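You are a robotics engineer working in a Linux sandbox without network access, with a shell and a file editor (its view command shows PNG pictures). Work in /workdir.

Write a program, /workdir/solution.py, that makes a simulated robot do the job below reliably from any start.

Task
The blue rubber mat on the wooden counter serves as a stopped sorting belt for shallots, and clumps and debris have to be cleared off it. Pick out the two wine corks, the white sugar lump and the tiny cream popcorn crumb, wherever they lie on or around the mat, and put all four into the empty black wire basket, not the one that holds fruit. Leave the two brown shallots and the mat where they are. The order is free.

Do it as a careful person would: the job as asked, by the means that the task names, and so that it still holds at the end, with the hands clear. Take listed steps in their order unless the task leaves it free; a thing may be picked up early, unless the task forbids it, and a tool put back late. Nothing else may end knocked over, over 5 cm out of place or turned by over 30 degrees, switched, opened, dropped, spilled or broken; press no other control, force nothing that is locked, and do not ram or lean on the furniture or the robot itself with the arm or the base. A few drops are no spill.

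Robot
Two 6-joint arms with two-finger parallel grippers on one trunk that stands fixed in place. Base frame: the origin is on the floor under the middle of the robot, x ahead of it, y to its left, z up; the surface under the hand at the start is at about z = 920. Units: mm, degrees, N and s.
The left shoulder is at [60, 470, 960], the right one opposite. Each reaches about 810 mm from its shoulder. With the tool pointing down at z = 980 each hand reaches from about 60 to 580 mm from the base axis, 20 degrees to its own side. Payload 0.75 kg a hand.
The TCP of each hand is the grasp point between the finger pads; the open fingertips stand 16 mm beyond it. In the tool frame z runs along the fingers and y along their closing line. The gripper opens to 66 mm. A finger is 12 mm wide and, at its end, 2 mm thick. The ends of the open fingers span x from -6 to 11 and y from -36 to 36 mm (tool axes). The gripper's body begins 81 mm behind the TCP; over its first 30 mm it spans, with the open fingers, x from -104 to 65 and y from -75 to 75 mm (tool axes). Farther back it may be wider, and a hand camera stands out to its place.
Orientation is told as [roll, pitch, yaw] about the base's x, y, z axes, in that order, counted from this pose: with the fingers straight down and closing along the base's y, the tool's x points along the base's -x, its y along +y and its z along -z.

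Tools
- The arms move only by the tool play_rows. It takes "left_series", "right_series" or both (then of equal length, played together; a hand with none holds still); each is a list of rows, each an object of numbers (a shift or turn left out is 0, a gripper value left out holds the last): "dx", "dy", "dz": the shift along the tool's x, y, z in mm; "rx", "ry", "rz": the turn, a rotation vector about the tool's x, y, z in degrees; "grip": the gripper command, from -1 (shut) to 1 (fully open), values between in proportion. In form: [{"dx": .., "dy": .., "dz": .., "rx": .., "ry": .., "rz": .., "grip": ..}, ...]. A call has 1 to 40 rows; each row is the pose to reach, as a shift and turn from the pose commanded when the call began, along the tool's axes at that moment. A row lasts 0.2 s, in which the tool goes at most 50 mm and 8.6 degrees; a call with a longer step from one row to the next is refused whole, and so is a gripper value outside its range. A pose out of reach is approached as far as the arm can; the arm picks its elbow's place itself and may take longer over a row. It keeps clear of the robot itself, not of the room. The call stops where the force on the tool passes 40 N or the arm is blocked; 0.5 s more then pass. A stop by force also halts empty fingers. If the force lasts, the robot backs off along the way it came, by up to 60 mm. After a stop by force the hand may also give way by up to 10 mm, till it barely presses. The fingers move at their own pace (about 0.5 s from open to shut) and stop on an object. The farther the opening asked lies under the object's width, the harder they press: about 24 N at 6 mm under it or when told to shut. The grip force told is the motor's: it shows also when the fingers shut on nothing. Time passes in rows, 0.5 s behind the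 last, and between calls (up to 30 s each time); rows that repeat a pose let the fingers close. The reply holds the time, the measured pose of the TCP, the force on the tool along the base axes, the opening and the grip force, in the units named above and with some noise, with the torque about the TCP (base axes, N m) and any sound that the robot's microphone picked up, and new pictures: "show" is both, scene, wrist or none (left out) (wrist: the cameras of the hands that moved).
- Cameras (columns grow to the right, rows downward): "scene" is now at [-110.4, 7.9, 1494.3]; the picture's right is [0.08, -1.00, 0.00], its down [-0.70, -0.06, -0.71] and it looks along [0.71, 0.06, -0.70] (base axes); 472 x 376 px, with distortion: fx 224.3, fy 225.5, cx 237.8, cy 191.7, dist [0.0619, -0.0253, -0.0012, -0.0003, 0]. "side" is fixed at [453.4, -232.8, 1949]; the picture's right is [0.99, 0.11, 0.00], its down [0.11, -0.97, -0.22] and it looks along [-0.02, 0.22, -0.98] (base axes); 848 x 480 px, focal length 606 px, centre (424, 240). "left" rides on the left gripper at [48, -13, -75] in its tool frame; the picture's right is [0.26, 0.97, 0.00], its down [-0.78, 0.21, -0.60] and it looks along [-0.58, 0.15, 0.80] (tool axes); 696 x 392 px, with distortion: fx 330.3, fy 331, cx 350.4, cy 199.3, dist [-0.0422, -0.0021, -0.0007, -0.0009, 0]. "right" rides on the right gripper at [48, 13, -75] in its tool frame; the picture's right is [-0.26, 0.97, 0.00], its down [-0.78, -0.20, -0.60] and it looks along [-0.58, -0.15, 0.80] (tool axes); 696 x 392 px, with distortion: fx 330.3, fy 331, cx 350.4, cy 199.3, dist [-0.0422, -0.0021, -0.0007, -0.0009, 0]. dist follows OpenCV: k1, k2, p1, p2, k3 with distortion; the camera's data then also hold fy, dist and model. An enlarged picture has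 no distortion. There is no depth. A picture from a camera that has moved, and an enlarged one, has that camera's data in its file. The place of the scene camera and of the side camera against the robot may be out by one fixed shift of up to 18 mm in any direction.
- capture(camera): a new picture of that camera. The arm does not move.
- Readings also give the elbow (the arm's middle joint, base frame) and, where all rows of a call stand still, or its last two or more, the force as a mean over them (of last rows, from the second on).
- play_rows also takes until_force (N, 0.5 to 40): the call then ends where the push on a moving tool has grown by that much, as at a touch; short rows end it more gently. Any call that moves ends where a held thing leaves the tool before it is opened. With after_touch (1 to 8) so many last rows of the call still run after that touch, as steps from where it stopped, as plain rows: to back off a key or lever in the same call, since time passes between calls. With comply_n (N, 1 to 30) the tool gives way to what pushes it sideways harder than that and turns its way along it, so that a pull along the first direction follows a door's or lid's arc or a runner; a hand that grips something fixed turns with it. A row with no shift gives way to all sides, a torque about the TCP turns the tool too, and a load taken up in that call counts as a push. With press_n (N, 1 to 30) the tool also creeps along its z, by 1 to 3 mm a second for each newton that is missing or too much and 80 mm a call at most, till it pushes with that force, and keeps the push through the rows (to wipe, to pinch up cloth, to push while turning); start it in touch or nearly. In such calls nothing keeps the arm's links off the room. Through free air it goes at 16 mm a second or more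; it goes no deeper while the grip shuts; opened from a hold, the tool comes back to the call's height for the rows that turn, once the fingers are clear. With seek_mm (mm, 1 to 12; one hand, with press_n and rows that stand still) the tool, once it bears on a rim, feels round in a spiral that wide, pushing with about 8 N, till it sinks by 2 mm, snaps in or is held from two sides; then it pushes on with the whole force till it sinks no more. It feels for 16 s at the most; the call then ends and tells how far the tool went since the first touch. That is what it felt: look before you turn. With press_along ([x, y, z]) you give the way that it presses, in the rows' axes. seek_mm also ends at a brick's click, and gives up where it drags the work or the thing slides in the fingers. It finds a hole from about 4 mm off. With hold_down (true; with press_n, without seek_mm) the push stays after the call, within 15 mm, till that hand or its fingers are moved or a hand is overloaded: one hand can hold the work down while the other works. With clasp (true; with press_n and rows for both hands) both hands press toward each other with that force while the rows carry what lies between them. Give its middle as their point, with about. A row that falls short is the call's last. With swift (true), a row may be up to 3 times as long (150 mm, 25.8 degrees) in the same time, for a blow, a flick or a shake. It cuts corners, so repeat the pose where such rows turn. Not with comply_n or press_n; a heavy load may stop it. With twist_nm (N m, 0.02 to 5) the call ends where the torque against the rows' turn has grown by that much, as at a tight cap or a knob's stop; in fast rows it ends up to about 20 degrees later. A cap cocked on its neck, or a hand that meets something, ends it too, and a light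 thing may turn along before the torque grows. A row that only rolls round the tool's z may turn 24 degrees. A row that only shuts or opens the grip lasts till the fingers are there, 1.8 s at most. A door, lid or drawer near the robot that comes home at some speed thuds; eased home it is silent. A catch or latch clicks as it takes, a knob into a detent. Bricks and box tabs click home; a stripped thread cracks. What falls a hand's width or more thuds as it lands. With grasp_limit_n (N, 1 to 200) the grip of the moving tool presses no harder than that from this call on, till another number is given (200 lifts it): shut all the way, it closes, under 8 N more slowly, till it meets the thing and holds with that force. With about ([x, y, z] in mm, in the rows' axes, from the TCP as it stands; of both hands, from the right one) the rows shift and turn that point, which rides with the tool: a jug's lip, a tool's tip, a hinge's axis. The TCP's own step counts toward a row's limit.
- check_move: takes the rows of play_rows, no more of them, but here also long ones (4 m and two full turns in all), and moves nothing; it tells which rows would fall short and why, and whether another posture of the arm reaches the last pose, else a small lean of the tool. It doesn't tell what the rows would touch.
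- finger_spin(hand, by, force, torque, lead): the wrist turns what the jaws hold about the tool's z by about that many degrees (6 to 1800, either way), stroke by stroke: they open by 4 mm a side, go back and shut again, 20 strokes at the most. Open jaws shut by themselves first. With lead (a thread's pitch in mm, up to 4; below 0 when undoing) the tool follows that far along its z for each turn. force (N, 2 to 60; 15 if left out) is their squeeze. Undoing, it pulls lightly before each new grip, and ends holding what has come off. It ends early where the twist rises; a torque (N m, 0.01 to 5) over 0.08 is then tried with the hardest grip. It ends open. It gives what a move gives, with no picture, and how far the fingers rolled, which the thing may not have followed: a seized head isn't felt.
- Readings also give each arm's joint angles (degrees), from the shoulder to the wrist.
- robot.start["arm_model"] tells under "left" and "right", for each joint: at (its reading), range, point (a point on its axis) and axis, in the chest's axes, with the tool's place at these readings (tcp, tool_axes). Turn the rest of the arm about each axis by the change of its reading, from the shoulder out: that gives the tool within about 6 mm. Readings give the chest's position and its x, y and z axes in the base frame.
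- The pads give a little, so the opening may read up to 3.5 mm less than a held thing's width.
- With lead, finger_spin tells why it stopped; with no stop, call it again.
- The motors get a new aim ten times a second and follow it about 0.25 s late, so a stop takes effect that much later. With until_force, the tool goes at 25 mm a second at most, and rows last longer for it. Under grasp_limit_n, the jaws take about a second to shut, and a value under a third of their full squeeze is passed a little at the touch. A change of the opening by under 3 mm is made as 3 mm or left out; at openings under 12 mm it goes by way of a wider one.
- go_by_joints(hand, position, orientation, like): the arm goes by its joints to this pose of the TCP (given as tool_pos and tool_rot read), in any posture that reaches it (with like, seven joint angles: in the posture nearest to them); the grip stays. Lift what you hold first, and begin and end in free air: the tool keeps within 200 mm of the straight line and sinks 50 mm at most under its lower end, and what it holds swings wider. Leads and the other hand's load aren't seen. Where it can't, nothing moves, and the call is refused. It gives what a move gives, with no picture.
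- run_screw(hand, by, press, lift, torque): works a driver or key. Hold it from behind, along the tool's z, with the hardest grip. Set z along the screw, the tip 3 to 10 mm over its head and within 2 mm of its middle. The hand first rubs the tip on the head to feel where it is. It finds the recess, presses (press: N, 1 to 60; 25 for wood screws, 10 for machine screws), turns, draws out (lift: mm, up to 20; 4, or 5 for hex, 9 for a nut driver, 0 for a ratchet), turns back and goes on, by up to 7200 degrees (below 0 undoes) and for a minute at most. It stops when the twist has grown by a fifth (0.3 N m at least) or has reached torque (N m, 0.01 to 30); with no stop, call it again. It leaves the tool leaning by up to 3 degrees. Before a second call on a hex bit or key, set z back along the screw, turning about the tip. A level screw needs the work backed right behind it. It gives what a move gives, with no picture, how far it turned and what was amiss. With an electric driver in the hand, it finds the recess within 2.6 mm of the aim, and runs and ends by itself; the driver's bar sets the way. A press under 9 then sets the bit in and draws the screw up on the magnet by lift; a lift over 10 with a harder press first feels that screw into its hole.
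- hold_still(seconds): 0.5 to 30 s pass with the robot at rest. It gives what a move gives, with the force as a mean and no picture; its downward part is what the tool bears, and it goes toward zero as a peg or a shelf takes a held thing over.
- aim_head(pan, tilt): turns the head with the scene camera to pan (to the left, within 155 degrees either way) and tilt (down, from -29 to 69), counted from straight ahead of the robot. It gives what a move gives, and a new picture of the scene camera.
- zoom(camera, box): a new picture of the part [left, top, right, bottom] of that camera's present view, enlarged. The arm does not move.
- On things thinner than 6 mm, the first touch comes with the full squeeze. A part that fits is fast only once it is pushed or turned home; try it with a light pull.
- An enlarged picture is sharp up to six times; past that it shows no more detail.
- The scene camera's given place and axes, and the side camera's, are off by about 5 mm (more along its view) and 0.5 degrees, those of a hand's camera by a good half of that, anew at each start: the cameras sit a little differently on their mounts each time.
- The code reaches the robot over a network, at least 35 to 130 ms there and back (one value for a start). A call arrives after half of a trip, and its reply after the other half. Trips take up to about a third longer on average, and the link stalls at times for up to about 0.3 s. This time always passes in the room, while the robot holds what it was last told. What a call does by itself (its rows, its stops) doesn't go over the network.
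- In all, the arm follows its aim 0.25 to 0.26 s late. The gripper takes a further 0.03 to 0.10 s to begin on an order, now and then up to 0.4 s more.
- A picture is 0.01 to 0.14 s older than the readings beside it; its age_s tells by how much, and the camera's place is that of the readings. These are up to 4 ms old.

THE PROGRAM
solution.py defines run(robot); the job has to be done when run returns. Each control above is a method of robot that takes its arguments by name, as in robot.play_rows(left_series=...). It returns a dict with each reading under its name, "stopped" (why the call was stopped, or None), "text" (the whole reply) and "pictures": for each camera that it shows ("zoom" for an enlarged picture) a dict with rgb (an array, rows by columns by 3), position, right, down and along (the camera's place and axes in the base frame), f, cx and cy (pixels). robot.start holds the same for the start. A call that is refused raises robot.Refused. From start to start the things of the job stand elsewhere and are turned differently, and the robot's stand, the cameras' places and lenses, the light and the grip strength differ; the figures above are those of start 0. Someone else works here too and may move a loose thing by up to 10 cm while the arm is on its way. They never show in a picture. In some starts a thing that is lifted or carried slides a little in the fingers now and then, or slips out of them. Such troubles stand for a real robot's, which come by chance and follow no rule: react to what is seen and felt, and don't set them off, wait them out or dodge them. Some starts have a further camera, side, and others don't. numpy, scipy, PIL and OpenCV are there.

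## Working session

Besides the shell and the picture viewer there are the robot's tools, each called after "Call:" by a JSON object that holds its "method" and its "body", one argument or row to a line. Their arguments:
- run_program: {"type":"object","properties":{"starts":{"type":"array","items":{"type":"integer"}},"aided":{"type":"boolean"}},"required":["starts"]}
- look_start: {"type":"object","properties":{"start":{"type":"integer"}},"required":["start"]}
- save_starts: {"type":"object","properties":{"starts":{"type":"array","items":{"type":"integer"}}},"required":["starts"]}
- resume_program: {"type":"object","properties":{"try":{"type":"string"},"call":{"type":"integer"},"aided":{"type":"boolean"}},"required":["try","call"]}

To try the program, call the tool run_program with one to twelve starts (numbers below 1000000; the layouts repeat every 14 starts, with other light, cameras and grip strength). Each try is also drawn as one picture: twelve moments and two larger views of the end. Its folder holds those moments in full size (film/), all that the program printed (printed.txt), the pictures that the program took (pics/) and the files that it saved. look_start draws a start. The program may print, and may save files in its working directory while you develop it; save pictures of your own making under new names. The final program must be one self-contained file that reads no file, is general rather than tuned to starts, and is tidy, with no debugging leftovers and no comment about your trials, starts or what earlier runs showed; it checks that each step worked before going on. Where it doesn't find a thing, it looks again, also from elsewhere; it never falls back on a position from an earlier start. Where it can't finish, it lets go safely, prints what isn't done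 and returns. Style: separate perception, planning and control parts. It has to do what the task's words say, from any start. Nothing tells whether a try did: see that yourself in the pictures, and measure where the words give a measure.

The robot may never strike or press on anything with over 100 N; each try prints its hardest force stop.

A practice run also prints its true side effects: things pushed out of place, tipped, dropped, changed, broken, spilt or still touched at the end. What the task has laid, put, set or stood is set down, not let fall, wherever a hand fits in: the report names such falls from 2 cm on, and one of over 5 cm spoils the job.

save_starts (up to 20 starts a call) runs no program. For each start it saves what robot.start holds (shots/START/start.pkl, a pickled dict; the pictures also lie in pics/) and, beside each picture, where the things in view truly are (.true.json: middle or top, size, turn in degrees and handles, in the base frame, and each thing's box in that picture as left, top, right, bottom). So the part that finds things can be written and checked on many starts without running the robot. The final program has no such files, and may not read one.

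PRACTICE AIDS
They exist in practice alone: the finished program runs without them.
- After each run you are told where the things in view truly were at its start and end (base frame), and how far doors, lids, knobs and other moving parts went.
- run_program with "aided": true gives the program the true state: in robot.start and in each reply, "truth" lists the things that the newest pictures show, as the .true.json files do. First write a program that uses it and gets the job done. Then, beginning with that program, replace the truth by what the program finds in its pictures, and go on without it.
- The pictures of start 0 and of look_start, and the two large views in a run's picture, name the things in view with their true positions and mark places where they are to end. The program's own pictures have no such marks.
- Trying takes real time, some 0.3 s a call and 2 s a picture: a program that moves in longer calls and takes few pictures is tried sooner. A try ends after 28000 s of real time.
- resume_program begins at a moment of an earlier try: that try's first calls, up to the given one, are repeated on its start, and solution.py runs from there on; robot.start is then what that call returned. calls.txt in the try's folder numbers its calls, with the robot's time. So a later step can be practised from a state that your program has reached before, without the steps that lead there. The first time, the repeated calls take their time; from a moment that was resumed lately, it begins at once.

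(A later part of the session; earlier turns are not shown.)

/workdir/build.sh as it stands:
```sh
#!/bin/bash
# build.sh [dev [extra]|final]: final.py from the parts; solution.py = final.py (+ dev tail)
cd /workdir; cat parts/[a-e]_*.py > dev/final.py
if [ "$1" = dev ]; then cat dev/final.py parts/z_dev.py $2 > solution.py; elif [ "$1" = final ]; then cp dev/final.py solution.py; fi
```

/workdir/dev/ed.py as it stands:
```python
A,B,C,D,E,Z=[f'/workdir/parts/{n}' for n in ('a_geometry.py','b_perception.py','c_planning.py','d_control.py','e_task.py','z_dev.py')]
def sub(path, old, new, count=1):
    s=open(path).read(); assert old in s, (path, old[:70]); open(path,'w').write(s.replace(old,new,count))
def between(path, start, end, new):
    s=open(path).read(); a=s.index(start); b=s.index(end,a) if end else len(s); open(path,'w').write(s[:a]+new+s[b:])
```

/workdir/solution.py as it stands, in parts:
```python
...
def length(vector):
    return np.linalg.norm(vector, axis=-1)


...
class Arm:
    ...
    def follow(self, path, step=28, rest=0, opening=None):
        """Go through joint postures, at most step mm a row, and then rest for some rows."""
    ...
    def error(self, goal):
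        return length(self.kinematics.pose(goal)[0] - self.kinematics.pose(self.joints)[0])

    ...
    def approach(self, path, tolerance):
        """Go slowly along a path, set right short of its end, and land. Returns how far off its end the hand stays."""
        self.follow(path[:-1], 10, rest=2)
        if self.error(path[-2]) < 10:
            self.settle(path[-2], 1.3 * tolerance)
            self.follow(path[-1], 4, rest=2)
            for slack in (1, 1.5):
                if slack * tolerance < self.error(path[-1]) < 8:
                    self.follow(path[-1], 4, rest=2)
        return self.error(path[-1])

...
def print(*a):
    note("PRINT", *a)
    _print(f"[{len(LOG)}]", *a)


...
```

```bash
cd /workdir; sed -n 1,330p parts/b_perception.py
```

```text
# ======================================================================================
# Perception
# ======================================================================================

@dataclass
class View:
    """An undistorted picture and the pose of its camera (axes: right, down, along)."""
    rgb: np.ndarray
    lens: np.ndarray
    place: np.ndarray
    axes: np.ndarray

    @classmethod
    def of(cls, picture):
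        lens = np.array([[picture["f"], 0, picture["cx"]],
                         [0, picture.get("fy", picture["f"]), picture["cy"]], [0, 0, 1.0]])
        rgb = np.ascontiguousarray(picture["rgb"], np.float32)
        if picture.get("dist") is not None:
            rgb = cv2.undistort(rgb, lens, np.array(picture["dist"], float))
        u, _, v = np.linalg.svd(np.column_stack([picture[key] for key in ("right", "down", "along")]))
        return cls(rgb, lens, np.array(picture["position"], float), u @ v)

    @property
    def size(self):
        return np.array(self.rgb.shape[1::-1])

    def project(self, points):
        image = (points - self.place) @ self.axes @ self.lens.T
        return image[..., :2] / np.maximum(image[..., 2:], 1e-3)

    def rays(self, pixels):
        return at_height(pixels, 1.0) @ np.linalg.inv(self.lens).T

    def cast(self, points, z):
        """Where the lines of sight through points meet the level plane at z."""
        return meet_plane(self.place, points - self.place, z)

    def flatten(self, grid, z, hidden=()):
        """The picture laid onto a level plane, and where that plane is in view, past the hulls of hidden outlines."""
        pixels = np.clip(self.project(at_height(grid.places, z)), -9, 9999).astype(np.float32)
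        clear = np.pad(np.ones(self.size[::-1] - 6, np.uint8), 3)
        for outline in hidden:
            clear[hull_mask(self.project(outline), clear.shape, 4)] = 0
        return (cv2.remap(self.rgb, pixels, None, cv2.INTER_LINEAR),
                cv2.remap(clear, pixels, None, cv2.INTER_NEAREST) > 0)


def meet_plane(origin, directions, z):
    return origin[..., :2] + directions[..., :2] * (z - origin[..., 2:]) / np.minimum(directions[..., 2:], -1e-3)


class Grid:
    """A raster of level places round a centre, with columns along x and rows along y."""

    def __init__(self, centre, half, step=1.0):
        ticks = np.arange(-half, half + step / 2, step)
        self.origin, self.step = np.asarray(centre, float) - half, step
        self.places = centre + np.stack(np.meshgrid(ticks, ticks), -1)


def disc(radius):
    return cv2.getStructuringElement(cv2.MORPH_ELLIPSE, (2 * int(round(radius)) + 1,) * 2)


def grown(mask, radius):
    return cv2.dilate(mask.astype(np.uint8), disc(radius)) > 0


def hull_mask(pixels, shape, margin=0.0):
    mask = np.zeros(shape, np.uint8)
    corners = cv2.convexHull(np.round(np.clip(pixels, -4000, 4000) * 16).astype(np.int32))
    cv2.fillConvexPoly(mask, corners, 1, shift=4)
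    return grown(mask, margin)


def hull_area(pixels):
    return cv2.contourArea(cv2.convexHull(pixels.astype(np.float32)))


def sample(image, pixels):
    return ndimage.map_coordinates(image, [pixels[..., 1], pixels[..., 0]], order=1, mode="nearest")


def blueness(rgb):
    return (rgb[..., 1] + rgb[..., 2]) / 2 - rgb[..., 0]


def mat_mask(rgb):
    return blueness(rgb) > np.maximum(35, 0.3 * rgb.mean(-1))


class ColourBalance:
    """Takes one camera's colour cast out of its pictures, going by the pale wood that borders the mat."""
    WOOD = np.array([1.075, 1, 0.945])

    def __init__(self):
        self.casts = []

    def learn(self, rgb):
        rubber = cv2.morphologyEx(mat_mask(rgb).astype(np.uint8), cv2.MORPH_OPEN, disc(4)) > 0
        if rubber.sum() > 2000:
            border = rgb[grown(rubber, 14) & ~grown(rubber, 5) & (rgb.max(-1) < 252)] / self.WOOD
            wood = border[border.min(-1) > np.maximum(0.85 * np.median(rgb[rubber, 1]), 0.72 * border.max(-1))]
            if len(wood) > 200:
                self.casts.append(np.median(wood / wood[:, 1:2], 0))

    def view(self, picture):
        view = View.of(picture)
        self.learn(view.rgb)
        cast = np.median(self.casts or [np.ones(3)], 0).astype(np.float32)
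        return replace(view, rgb=np.minimum(view.rgb * cast.max() / cast, 255))


# ---- Calibration against the mat's edges ----

def mat_edge_rays(view):
    """Rays to the straight stretches of the border between blue rubber and something lighter."""
    smooth = cv2.GaussianBlur(view.rgb, (0, 0), 0.8)
    blue, light = blueness(smooth), smooth.mean(-1)
    contours, _ = cv2.findContours(mat_mask(smooth).astype(np.uint8), cv2.RETR_EXTERNAL, cv2.CHAIN_APPROX_NONE)
    found = [np.zeros((0, 2))]
    for contour in (c[:, 0].astype(float) for c in contours if cv2.contourArea(c) > 600):
        stretches = contour[(np.arange(0, len(contour), 6)[:, None] + np.arange(-10, 11)) % len(contour)]
        middle, along = stretches.mean(1), stretches[:, -1] - stretches[:, 0]
        outward = along[:, ::-1] * [-1, 1] / (length(along)[:, None] + 1e-9)
        good = np.abs(((stretches - middle[:, None]) * outward[:, None]).sum(-1)).max(1) < 1.3
        good &= np.all((middle > 8) & (middle < view.size - 9), -1)
        across = middle[:, None] + np.linspace(-6, 6, 49)[:, None] * outward[:, None]
        profile, shade = sample(blue, across), sample(light, across)
        inner, outer = profile[:, :6].mean(1, keepdims=True), profile[:, -6:].mean(1, keepdims=True)
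        good &= (inner[:, 0] > 35) & (outer[:, 0] < 0.1 * inner[:, 0])
        good &= shade[:, -6:].mean(1) > 0.65 * shade[:, :6].mean(1)
        offset = np.clip((profile - outer) / (inner - outer + 1e-6), 0, 1).sum(1) / 4 - 6.125
        found.append((middle + offset[:, None] * outward)[good])
    return view.rays(np.vstack(found))


def edge_misfit(place, axes, rays, mat, sides):
    """The angles by which rays miss their sides of the mat, in thousandths of a radian."""
    normals = mat.normals[sides]
    planes = np.cross(at_height(mat.centre + MAT_HALF * normals, MAT_Z) - place,
                      at_height(normals[:, ::-1] * [-1, 1], 0))
    sight = apply(axes, rays)
    return 1000 * (planes * sight).sum(-1) / length(planes) / length(sight)


def fit_to_mat(situation, rays, guess, prior, spread):
    """Robust least squares for the values with which situation(values) puts the rays on the mat's edges.

    situation gives the camera place and axes for the rays, and the mat. Returns the values and
    which rays fit them.
    """
    values = np.array(guess, float)
    for gate, scale in ((70, 40), (70, 20), (40, 10), (25, 5), (12, 3), (6, 2), (4, 1.5), (4, 1.5)):
        place, axes, mat = situation(values)
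        spots = meet_plane(place, apply(axes, rays), MAT_Z)
        sides = ((spots - mat.centre) @ mat.normals.T).argmax(-1)

        def misfit(varied):
            varied_place, varied_axes, varied_mat = situation(varied)
            return edge_misfit(varied_place, varied_axes, rays, varied_mat, sides)

        errors = misfit(values)
        slopes = np.column_stack([(misfit(values + 1e-3 * unit) - errors) * 1e3 for unit in np.eye(len(values))])
        weights = (np.abs(mat.inset(spots)) < gate) / (1 + (errors / scale) ** 2) / (2 * scale) ** 2
        values -= np.linalg.solve(slopes.T @ (weights[:, None] * slopes) + np.diag(spread ** -2.0),
                                  slopes.T @ (weights * errors) + (values - prior) / spread ** 2)
    return values, (np.abs(errors) < 4) & (weights > 0)


def find_mat(view):
    """The mat, roughly, if a picture shows the whole of it."""
    count, labels, stats, _ = cv2.connectedComponentsWithStats(mat_mask(view.rgb).astype(np.uint8))
    for label in 1 + np.argsort(-stats[1:count, cv2.CC_STAT_AREA])[:4]:
        pixels = np.argwhere(labels == label)[:, ::-1]
        spots = meet_plane(view.place, apply(view.axes, view.rays(pixels)), MAT_Z)
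        centre, sides, yaw = cv2.minAreaRect(spots.astype(np.float32))
        if np.abs(np.array(sides) / (2 * MAT_HALF) - 1).max() < 0.15:
            return Mat(np.array(centre), (yaw + 45) % 90 - 45)
    return None


class HeadCalibration:
    """The shift and turn that put the head camera's pictures into the mat's frame."""

    def __init__(self):
        self.values = np.zeros(6)

    def correct(self, view, values=None):
        values = self.values if values is None else values
        return replace(view, place=view.place + values[:3], axes=rotation(values[3:6]) @ view.axes)

    def fit(self, view, mat, camera_too):
        """The mat as fitted to an uncorrected picture, or None if too little of it fits."""
        def situation(values):
            fitted = self.correct(view, values)
            return fitted.place, fitted.axes, Mat(values[6:8], values[8])

        guess = np.r_[self.values, mat.centre, mat.yaw]
        spread = np.r_[np.repeat([10, 0.5], 3) * (1 if camera_too else 1e-4), 100, 100, 20]
        values, fits = fit_to_mat(situation, mat_edge_rays(view), guess, guess, spread)
        if fits.sum() < 45:
            return None
        self.values = values[:6]
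        return situation(values)[2]


class HandCalibration:
    """The errors of one arm and of its camera's mount, as learnt from that camera's pictures."""
    SPREAD = np.r_[1, 1, 1, 3, 3, 3, 12, 12, 12, 0.4, 0.4, 3, 3, 3, 0.3, 0.3, 0.3]
    MOUNT_SHIFT = slice(11, 14)

    def __init__(self, hand, view, joints):
        self.hand = hand
        self.values, self.prior, self.spread = np.zeros(17), np.zeros(17), self.SPREAD.copy()
        self.sightings = []
        place, axes = Kinematics(hand).pose(joints)
        self.on_tool = replace(view, place=(view.place - place) @ axes, axes=axes.T @ view.axes)

    @property
    def kinematics(self):
        return Kinematics(self.hand, self.values)

    def joints_at(self, view):
        """The joint readings at which an uncorrected picture was taken."""
        axes = view.axes @ self.on_tool.axes.T
        return Kinematics(self.hand).joints(view.place - axes @ self.on_tool.place, axes)

    def camera_pose(self, joints, values):
        place, axes = Kinematics(self.hand, values).pose(joints)
        return (place + axes @ (self.on_tool.place + values[self.MOUNT_SHIFT]),
                axes @ rotation(values[14:]) @ self.on_tool.axes)

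    def correct(self, view):
        place, axes = self.camera_pose(self.joints_at(view), self.values)
        return replace(view, place=place, axes=axes)

    def finger_outlines(self, view, opening):
        """For each finger, points whose hull covers it in an uncorrected picture."""
        tips, sides = FINGER_OUTLINE[[1, 2]], FINGER_OUTLINE[[0, 3]]
        section = np.array([[x, y, sides[0, 2]] for x in sides[:, 0] for y in sides[:, 1]])
        corners = np.repeat(tips, 2, 0)
        points = np.vstack([tips, corners + 2.3 * (section - corners)])
        place, axes = self.kinematics.pose(self.joints_at(view))
        return np.split(place + both_fingers(points, opening) @ axes.T, 2)

    def fit_mount(self, views):
        """Find the camera's shift on its mount from the dark outline of the fully open fingers."""
        light = np.log(np.mean([view.rgb.max(-1) for view in views], 0) + 25)
        light = cv2.GaussianBlur(light, (0, 0), 0.8)
        ends = both_fingers(FINGER_OUTLINE, FULL_OPENING)
        edges = [(ends[i], ends[i + 1]) for i in range(3)] + [(ends[i + 1], ends[i]) for i in range(4, 7)]
        points = np.vstack([np.linspace(a, b, 3 + int(length(b - a) / 3))[1:-1] for a, b in edges])
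        along = np.vstack([np.tile(b - a, (1 + int(length(b - a) / 3), 1)) for a, b in edges])
        along = self.on_tool.project(points + 0.01 * along) - self.on_tool.project(points)
        outward = along[:, ::-1] * [-1, 1] / length(along)[:, None]
        shift = np.zeros(3)
        for span, steps, across in ((10, 21, 3.0), (2, 17, 1.2)):
            shifts = shift + np.array(list(product(np.linspace(-span, span, steps), repeat=3)))
            pixels = self.on_tool.project(points - shifts[:, None])
            contrast = sample(light, pixels + across * outward) - sample(light, pixels - across * outward)
            scores = np.minimum(contrast, 0.9).mean(1)
            shift = shifts[scores.argmax()]
        if scores.max() > 0.25:
            self.values[self.MOUNT_SHIFT] = self.prior[self.MOUNT_SHIFT] = shift
            self.spread[self.MOUNT_SHIFT] = 0.4

    def forget(self):
        self.values, self.sightings = self.prior.copy(), []

    def add(self, view, mat):
        """Keep the mat's edges as seen in a picture, with the place that the mat had then."""
        self.sightings.append((self.joints_at(view), mat_edge_rays(view), mat))

    def fit(self):
        """Fit all pictures so far. Returns how many of them show a good stretch of edge that fits."""
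        joints, rays, mats = zip(*self.sightings)
        owner = np.repeat(np.arange(len(rays)), [len(r) for r in rays])
        centres = at_height([mat.centre for mat in mats], 0)
        unturn = turn(2, [-mat.yaw for mat in mats])

        def situation(values):
            place, axes = self.camera_pose(np.array(joints), values)
            return apply(unturn, place - centres)[owner], (unturn @ axes)[owner], Mat(np.zeros(2), 0.0)

        self.values, fits = fit_to_mat(situation, np.vstack(rays), self.values, self.prior, self.spread)
        return int((np.bincount(owner, fits) >= np.maximum(20, 0.6 * np.bincount(owner))).sum())


# ---- The baskets ----

def find_dark_outlines(view, outline, around, reach, step, hidden=()):
    """Places at the height of the rim where something dark has an outline, as (place, contrast), the clearest first."""
    half = int(np.abs(outline).max() / step + 12)
    grid = Grid(around, reach + half * step, step)
    rgb, known = view.flatten(grid, RIM_Z, hidden)
    light = rgb.mean(-1)
    dark = np.clip(1 - light / max(np.percentile(light * known, 90), 1), 0, 1)
    inside = hull_mask(outline / step + half, (2 * half + 1,) * 2)
    means, shares = [], []
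    for band in (inside & grown(~inside, 8 / step), ~inside & grown(inside, 8 / step)):
        shares.append(cv2.filter2D(known.astype(np.float32), -1, band / band.sum()))
        means.append(cv2.filter2D((dark * known).astype(np.float32), -1, band / band.sum()) / (shares[-1] + 1e-3))
    response = (means[0] - means[1]) * np.minimum(np.minimum(*shares) / 0.35, 1)
    response[np.abs(grid.places - around).max(-1) > reach] = 0
    peaks = (response == ndimage.maximum_filter(response, int(100 / step))) & (response > 0.1)
    return sorted(zip(grid.places[peaks], response[peaks]), key=lambda peak: -peak[1])


def find_basket(view, around, reach, hidden):
    """The centre of the wire basket near a place, and how clearly it shows. Its outline depends on where it stands."""
    for _ in range(3):
        outline = view.cast(basket_outline(around, 3), RIM_Z) - around
        centre, contrast = (find_dark_outlines(view, outline, around, reach, 1.0, hidden) or [(around, 0.0)])[0]
        if length(centre - around) < 8:
            break
        around, reach = centre, 20
    return centre, contrast


def find_fruit(view, around):
    """The middle of the largest heap of vivid red, orange or yellow near a place, if there is one."""
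    grid = Grid(around, 800, 4.0)
    rgb, _ = view.flatten(grid, COUNTER_Z + 55)
    vivid = (rgb[..., 0] - rgb[..., 2] > np.maximum(70, 0.62 * rgb[..., 0])).astype(np.uint8)
    count, labels, stats, _ = cv2.connectedComponentsWithStats(cv2.morphologyEx(vivid, cv2.MORPH_CLOSE, disc(4)))
    areas = stats[1:count, cv2.CC_STAT_AREA] * grid.step ** 2
    return grid.places[labels == 1 + areas.argmax()].mean(0) if areas.max(initial=0) > 6000 else None
```

```bash
cd /workdir; sed -n 331,640p parts/b_perception.py
```

```text
def basket_outline(centre, margin=5):
    return np.vstack([at_height(centre + circle(radius + margin, 48), z) for radius, z in BASKET_WALL])


# ---- The small things ----

LIKELY, SURE = 0.55, 0.75  # scores of a match
COLOUR_RANGES = {  # paleness, warmth, and hue from yellow to red
    "sugar lump": ((0.85, 9), (-1, 0.24), (-0.015, 0.06)),
    "popcorn crumb": ((0.55, 9), (0.05, 0.38), (-1, 0.015)),
    "cork": ((0.25, 0.95), (0.2, 0.55), (-0.06, 0.035)),
    "shallot": ((0.25, 0.95), (0.34, 1), (0.04, 1)),
}


class TopView:
    """A picture laid flat on the counter, with the evidence that a thing covers each millimetre."""
    shapes = SHAPES

    def __init__(self, view, grid, hidden, ground_z):
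        self.view, self.grid, self.ground_z = view, grid, ground_z
        self.rgb, self.known = view.flatten(grid, MAT_Z, hidden)
        self.evidence = np.zeros(self.known.shape, np.float32)
        self.on_mat = np.zeros(self.known.shape, bool)
        self.white = None

    def silhouette(self, thing):
        return (self.view.cast(thing.points, MAT_Z) - self.grid.origin) / self.grid.step

    def cover(self, thing, margin=0):
        return hull_mask(self.silhouette(thing), self.known.shape, margin)

    def shows_bare(self, thing):
        """Whether the picture shows that a thing is not at its place."""
        seen = self.cover(thing) & self.known
        return seen.sum() > max(30, 0.6 * hull_area(self.silhouette(thing))) and self.evidence[seen].mean() < 0.3

    def colour_misfit(self, kind, where):
        """How far some pixels are from the colour of this kind of thing. The mat sheds blue light on things."""
        red, green, blue = self.rgb[where].T
        colour = np.array([np.percentile(self.rgb[where].min(-1), 70) / self.white,
                           np.median((red - blue) / (red + 10)), np.median(((red + blue) / 2 - green) / (red + 10))])
        colour += self.on_mat[where].mean() * np.array([0, 0.12, 0.03])
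        return np.abs(colour - np.clip(colour, *np.transpose(COLOUR_RANGES[kind]))) @ [1.5, 2, 5]


class CounterView(TopView):
    def __init__(self, view, grid, hidden, mat):
        super().__init__(view, grid, hidden, mat.surface_z)
        inset = mat.inset(grid.places)
        self.on_mat = inset > 0
        self.weigh_mat(inset)
        self.weigh_wood(self.known & (inset < -3.5))

    def weigh_mat(self, inset):
        """On the mat, whatever is not blue is a thing."""
        blue = blueness(self.rgb) / (self.rgb.mean(-1) + 10)
        rubber = self.known & (inset > 2.5) & (blue > 0.3)
        if rubber.sum() < 500:
            self.known &= inset < -3.5
            return
        self.white = np.median(self.rgb[rubber].max(-1))
        self.evidence = np.clip(1.5 - 2.5 * blue / np.median(blue[rubber]), 0, 1) * (inset > -3.5)
        self.known &= (inset > 2.5) | (inset < -3.5) | (self.evidence < 0.5)

    def weigh_wood(self, wood):
        """Off the mat, a thing is what differs in hue from the grain round it; shadows hardly do."""
        if wood.sum() < 500:
            self.known &= ~wood
            return
        self.white = self.white or 1.05 * np.median(self.rgb[wood].max(-1))
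        red, green, blue = np.log(cv2.GaussianBlur(self.rgb, (0, 0), 0.8) + 10).transpose(2, 0, 1)
        light, warmth, yellowness = (stand_out(c, wood) for c in (green, red - blue, 2 * green - red - blue))
        contrast = np.max([warmth / 0.11, (0.12 * np.maximum(light, 0) - warmth) / 0.055, yellowness / 0.042], 0)
        self.evidence[wood] = outlined(contrast * wood)[wood]


class BasketView(TopView):
    """In the basket, a thing is what is lighter or warmer than its dark floor, and wider than a gap in its mesh."""
    shapes = [shape for shape in SHAPES if shape.kind in WANTED]

    def __init__(self, view, centre, hidden):
        super().__init__(view, Grid(centre, 190), hidden, partial(basket_ground_z, centre))
        radius = length(self.grid.places - centre)
        at_the_rim = view.cast(at_height(self.grid.places, MAT_Z), RIM_Z)
        self.known &= (radius < 105) & (length(at_the_rim - centre) < RIM_RADIUS - 8)
        floor = self.known & (radius < BASKET_FLOOR_RADIUS)
        if floor.sum() < 500:
            self.known[:] = False
            return
        smooth = cv2.GaussianBlur(self.rgb, (0, 0), 1.2) + 10
        warmth = np.log(smooth[..., 0] / smooth[..., 2])
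        solid = cv2.morphologyEx(self.rgb.max(-1), cv2.MORPH_OPEN, disc(3)) + 10
        self.white = 2.6 * np.percentile(solid[floor], 55)
        background = self.white * np.interp(radius, [42, 55, 90], [0.385, 0.48, 0.75])
        contrast = np.maximum((warmth - np.percentile(warmth[floor], 40)) / 0.2, np.log(solid / background) / 0.42)
        self.evidence = np.clip(2 * cv2.morphologyEx(contrast.astype(np.float32), cv2.MORPH_CLOSE, disc(1)) - 1.5, 0, 1)


def outlined(contrast):
    """Evidence from a contrast that is 1 at the least for a thing: holes closed, edges at half their height."""
    contrast = cv2.morphologyEx(contrast.astype(np.float32), cv2.MORPH_CLOSE, disc(3))
    return np.clip(contrast / np.maximum(0.22 * cv2.dilate(contrast, disc(3)), 1) - 0.5, 0, 1)


def stand_out(channel, valid):
    """A channel less the median of its valid values over some 7 cm round each place."""
    coarse = np.pad(np.where(valid, channel, np.inf)[3::6, 3::6], 6, constant_values=np.inf)
    ranked = np.sort(np.lib.stride_tricks.sliding_window_view(coarse, (13, 13)).reshape(len(coarse) - 12, -1, 169))
    median = np.take_along_axis(ranked, np.isfinite(ranked).sum(-1, keepdims=True) // 2, -1)[..., 0]
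    return channel - cv2.resize(np.nan_to_num(median, posinf=0), channel.shape[::-1])


def match(top, known, thing, around, reach):
    """The thing moved to where, within reach of a pixel, its silhouette best fits the evidence."""
    outline = top.silhouette(thing)
    middle = (outline.max(0) + outline.min(0)) / 2
    half = np.ceil((outline.max(0) - outline.min(0)) / 2).astype(int) + 5
    inside = hull_mask((outline - middle) * (1 - 0.5 / (half - 5)) + half, 2 * half[::-1] + 1)
    ring = grown(inside, 4) & ~grown(inside, 1)
    low, high = around - half - reach, around + half + reach + 1
    if low.min() < 0 or np.any(high > known.shape[::-1]):
        return replace(thing, score=0.0)
    window = np.s_[low[1]:high[1], low[0]:high[0]]
    seen = known[window].astype(np.float32)
    means, shares = [], []
    for mask in (inside.astype(np.float32), ring.astype(np.float32)):
        count = cv2.matchTemplate(seen, mask, cv2.TM_CCORR)
        means.append(cv2.matchTemplate(seen * top.evidence[window], mask, cv2.TM_CCORR) / (count + 1))
        shares.append(count / mask.sum())
    scores = means[0] - means[1] - 0.5 * (1 - np.minimum(*shares)) ** 2 - 0.04 * (not thing.shape.usual)
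    scores = cv2.GaussianBlur(scores, (0, 0), 0.6) * (np.minimum(*shares) > 0.4)
    _, score, _, spot = cv2.minMaxLoc(scores)
    shrink = (top.view.place[2] - thing.middle[2]) / (top.view.place[2] - MAT_Z)
    shift = (around - reach + spot - middle) * top.grid.step * shrink
    return replace(thing, foot=thing.foot + [*shift, 0], score=score)


def refine(top, known, thing):
    """The thing shifted and turned a little to fit the evidence, with a score that counts its colour too."""
    for step in (6, 3):
        outline = top.silhouette(thing)
        middle = np.round((outline.max(0) + outline.min(0)) / 2).astype(int)
        thing = replace(thing, foot=at_height(thing.foot[:2], top.ground_z(thing.foot)))
        thing = max((match(top, known, replace(thing, yaw=thing.yaw + change), middle, 4)
                     for change in ((-step, 0, step) if thing.shape.faces else [0])), key=lambda t: t.score)
    covered = top.cover(thing) & known & (top.evidence > 0.5)
    return replace(thing, score=thing.score - (top.colour_misfit(thing.kind, covered) if covered.sum() >= 30 else 1))


def explain_blob(top, known, blob):
    """The thing that best accounts for a blob of evidence or for a part of it."""
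    pixels = np.argwhere(blob)[:, ::-1]
    around = np.round((pixels.max(0) + pixels.min(0)) / 2).astype(int)
    reach = int(min(np.ptp(pixels, axis=0).max() / 2 + 8, 40))
    spot = at_height(top.grid.origin + around * top.grid.step, MAT_Z)
    options = []
    for shape in top.shapes:
        xy = top.view.cast(spot, MAT_Z + shape.height / 2)
        start = Thing(shape, at_height(xy, top.ground_z(xy)))
        if hull_area(top.silhouette(start)) > 4 * len(pixels):
            continue
        yaws = range(0, 180, 18) if shape.faces else [0]
        best = max((match(top, known, replace(start, yaw=yaw), around, reach) for yaw in yaws), key=lambda t: t.score)
        best = refine(top, known, best)
        covered = (top.cover(best) & blob).sum()
        if covered >= 30:
            options.append((best.score + 0.25 * covered / len(pixels), best))
    return max(options, key=lambda option: option[0])[1] if options else None


def find_again(top, expected):
    """Those of the expected things that are still at about their places. Each may hide a part of another."""
    masks = [top.cover(thing, 3) for thing in expected]
    crowd = np.sum(masks, 0)
    found = [refine(top, top.known & (crowd == mask), thing)
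             for thing, mask in zip(expected, masks) if (mask & top.known).any()]
    return [thing for thing in found if thing.score >= SURE]


def find_things(top, region, expected=()):
    """The expected things that are found again, and others for the blobs of evidence that reach into a region."""
    known, things = top.known.copy(), find_again(top, expected)
    for thing in things:
        known &= ~top.cover(thing, 3)
    marked = ndimage.binary_opening((top.evidence > 0.5) & known, disc(1))
    labels, _ = ndimage.label(marked)
    sizes = np.bincount(labels.ravel())
    for label in np.unique(labels[region & marked]):
        blob = labels == label
        while 45 <= blob.sum() and sizes[label] < 12000:
            thing = explain_blob(top, known, blob)
            if thing is None or thing.score < LIKELY:
                break
            things.append(thing)
            known &= ~top.cover(thing, 2)
            blob = ndimage.binary_opening(blob & known, disc(2))
    return things


def overlap(one, other):
    a, b = one.balls, other.balls
    return (cdist(a[:, :3], b[:, :3]) - a[:, 3:] - b[:, 3]).min() < -6


def kinds(things):
    return Counter(thing.kind for thing in things)


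def at_most(things, counts):
    """The first things of each kind, up to its count."""
    return [thing for i, thing in enumerate(things) if kinds(things[:i])[thing.kind] < counts[thing.kind]]


class World:
    """What is known of the counter: the mat, the baskets and the small things."""

    def __init__(self, mat, basket, fruit):
        self.mat, self.basket, self.fruit = mat, basket, fruit
        self.loose, self.stored = [], []
        self.misses = []  # the places of things that could not be taken

    def move_basket(self, centre):
        """Note where the basket is; its contents go along. Returns how far it has moved."""
        shift = centre - self.basket
        self.basket = centre
        for thing in self.stored:
            thing.foot = thing.foot + [*shift, 0]
        return length(shift)

    def surroundings(self, xy):
        """Whether places lie where a thing may get to from the mat, or on its way to the basket."""
        near = (self.mat.inset(xy) > -130) | (length(xy - self.basket) < RIM_RADIUS + 150)
        return near if self.fruit is None else near & (length(xy - self.fruit) > FRUIT_BASKET_RADIUS)

    def see_counter(self, view, centre, hidden):
        """Bring the loose things up to date. The wood is searched only for what is not on the mat."""
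        top = CounterView(view, Grid(centre, 330), [basket_outline(self.basket), *hidden], self.mat)
        found = find_things(top, self.mat.inset(top.grid.places) > 3,
                            [thing for thing in self.loose if thing.score >= SURE])
        self.loose = [thing for thing in self.loose if not top.shows_bare(thing)]
        self.add_loose(found)
        at_hand = [thing for thing in self.leads if thing in found or self.mat.inset(thing.foot) > 0]
        lacking = self.missing - kinds(at_hand)
        if lacking:
            for thing in found:
                top.known &= ~top.cover(thing, 4)
            on_wood = find_things(top, self.surroundings(top.grid.places) & ~top.on_mat)
            self.add_loose(thing for thing in on_wood if thing.kind in lacking)

    def add_loose(self, found):
        """A sighting replaces what was at its place, but a doubtful one displaces no better one."""
        for new in found:
            same_place = [old for old in self.loose if overlap(old, new)]
            if all(new.score >= min(SURE, old.score - 0.2 * (old.kind == new.kind)) for old in same_place):
                self.loose = [old for old in self.loose if old not in same_place] + [new]

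    def see_basket(self, view, hidden):
        """Bring the stored things up to date. Those that the picture hides are taken to be there still."""
        top = BasketView(view, self.basket, hidden)
        found = sorted(find_things(top, top.known, self.stored), key=lambda thing: -thing.score)
        unseen = [old for old in self.stored if not top.shows_bare(old)
                  and not any(new.kind == old.kind and overlap(old, new) for new in found)]
        self.stored = at_most(found + unseen, WANTED)

    def nearest_like(self, thing, reach):
        """The loose thing of the same kind that lies nearest to a thing, within reach."""
        alike = [other for other in self.loose if other.kind == thing.kind and length(other.foot - thing.foot) < reach]
        return min(alike, key=lambda other: length(other.foot - thing.foot), default=None)

    @contextmanager
    def supposing(self, loose):
        """The map as it would be with other loose things."""
        self.loose, loose = loose, self.loose
        try:
            yield
        finally:
            self.loose = loose

    def misses_at(self, thing):
        return sum(length(place - thing.foot) < 15 for place in self.misses)

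    @property
    def missing(self):
        return WANTED - kinds(self.stored)

    @property
    def debris(self):
        """The likeliest loose things of the missing kinds, and any other that surely lies on the mat."""
        on_mat = [thing for thing in self.loose if thing.kind in WANTED and self.mat.inset(thing.foot) > 0]
        ranked = sorted(self.loose, key=lambda t: 0.15 * self.misses_at(t) - t.score - 0.3 * (t in on_mat))
        likeliest = at_most(ranked, self.missing)
        return likeliest + [thing for thing in on_mat if thing.score >= SURE and thing not in likeliest]

    @property
    def leads(self):
        """The debris that is still worth going for."""
        return [thing for thing in self.debris if self.misses_at(thing) < 2]
```

```bash
cd /workdir/dev; grep -n "move_basket" ../parts/*.py; python3 - <<'E'
from ed import *
sub(D,'''        self.follow(path[:-1], 10, rest=2)
        if self.error(path[-2]) < 10:
''','''        self.follow(path[:-1], 10, rest=2)
        if 10 <= self.error(path[-2]) < 14:  # friction or an obstacle: one more push tells which
            self.follow(path[-2], 8, rest=2)
        if self.error(path[-2]) < 10:
''')
sub(B,'''        """Note where the basket is; its contents go along. Returns how far it has moved."""
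        shift = centre - self.basket
        self.basket = centre
        for thing in self.stored:
            thing.foot = thing.foot + [*shift, 0]
        return length(shift)
''','''        """Note where the basket is; its contents go along."""
        shift = centre - self.basket
        self.basket = centre
        for thing in self.stored:
            thing.foot = thing.foot + [*shift, 0]
''')
E
cd ..; ./build.sh final; awk 'length>120' solution.py; python3 -c "import solution; print('ok')"; rm -rf __pycache__; wc -l solution.py; grep -n -i "debug\|pickle\|open(\|truth\|trial\|start [0-9]" solution.py; md5sum solution.py; python3 -m pyflakes solution.py 2>&1 | head -3
```

```text
../parts/b_perception.py:555:    def move_basket(self, centre):
../parts/e_task.py:80:            self.world.move_basket(centre)
ok
1750 solution.py
8dec0f69e1e4836db3c3a3c9d6c8d7d2  solution.py
python3.13: No module named pyflakes
```

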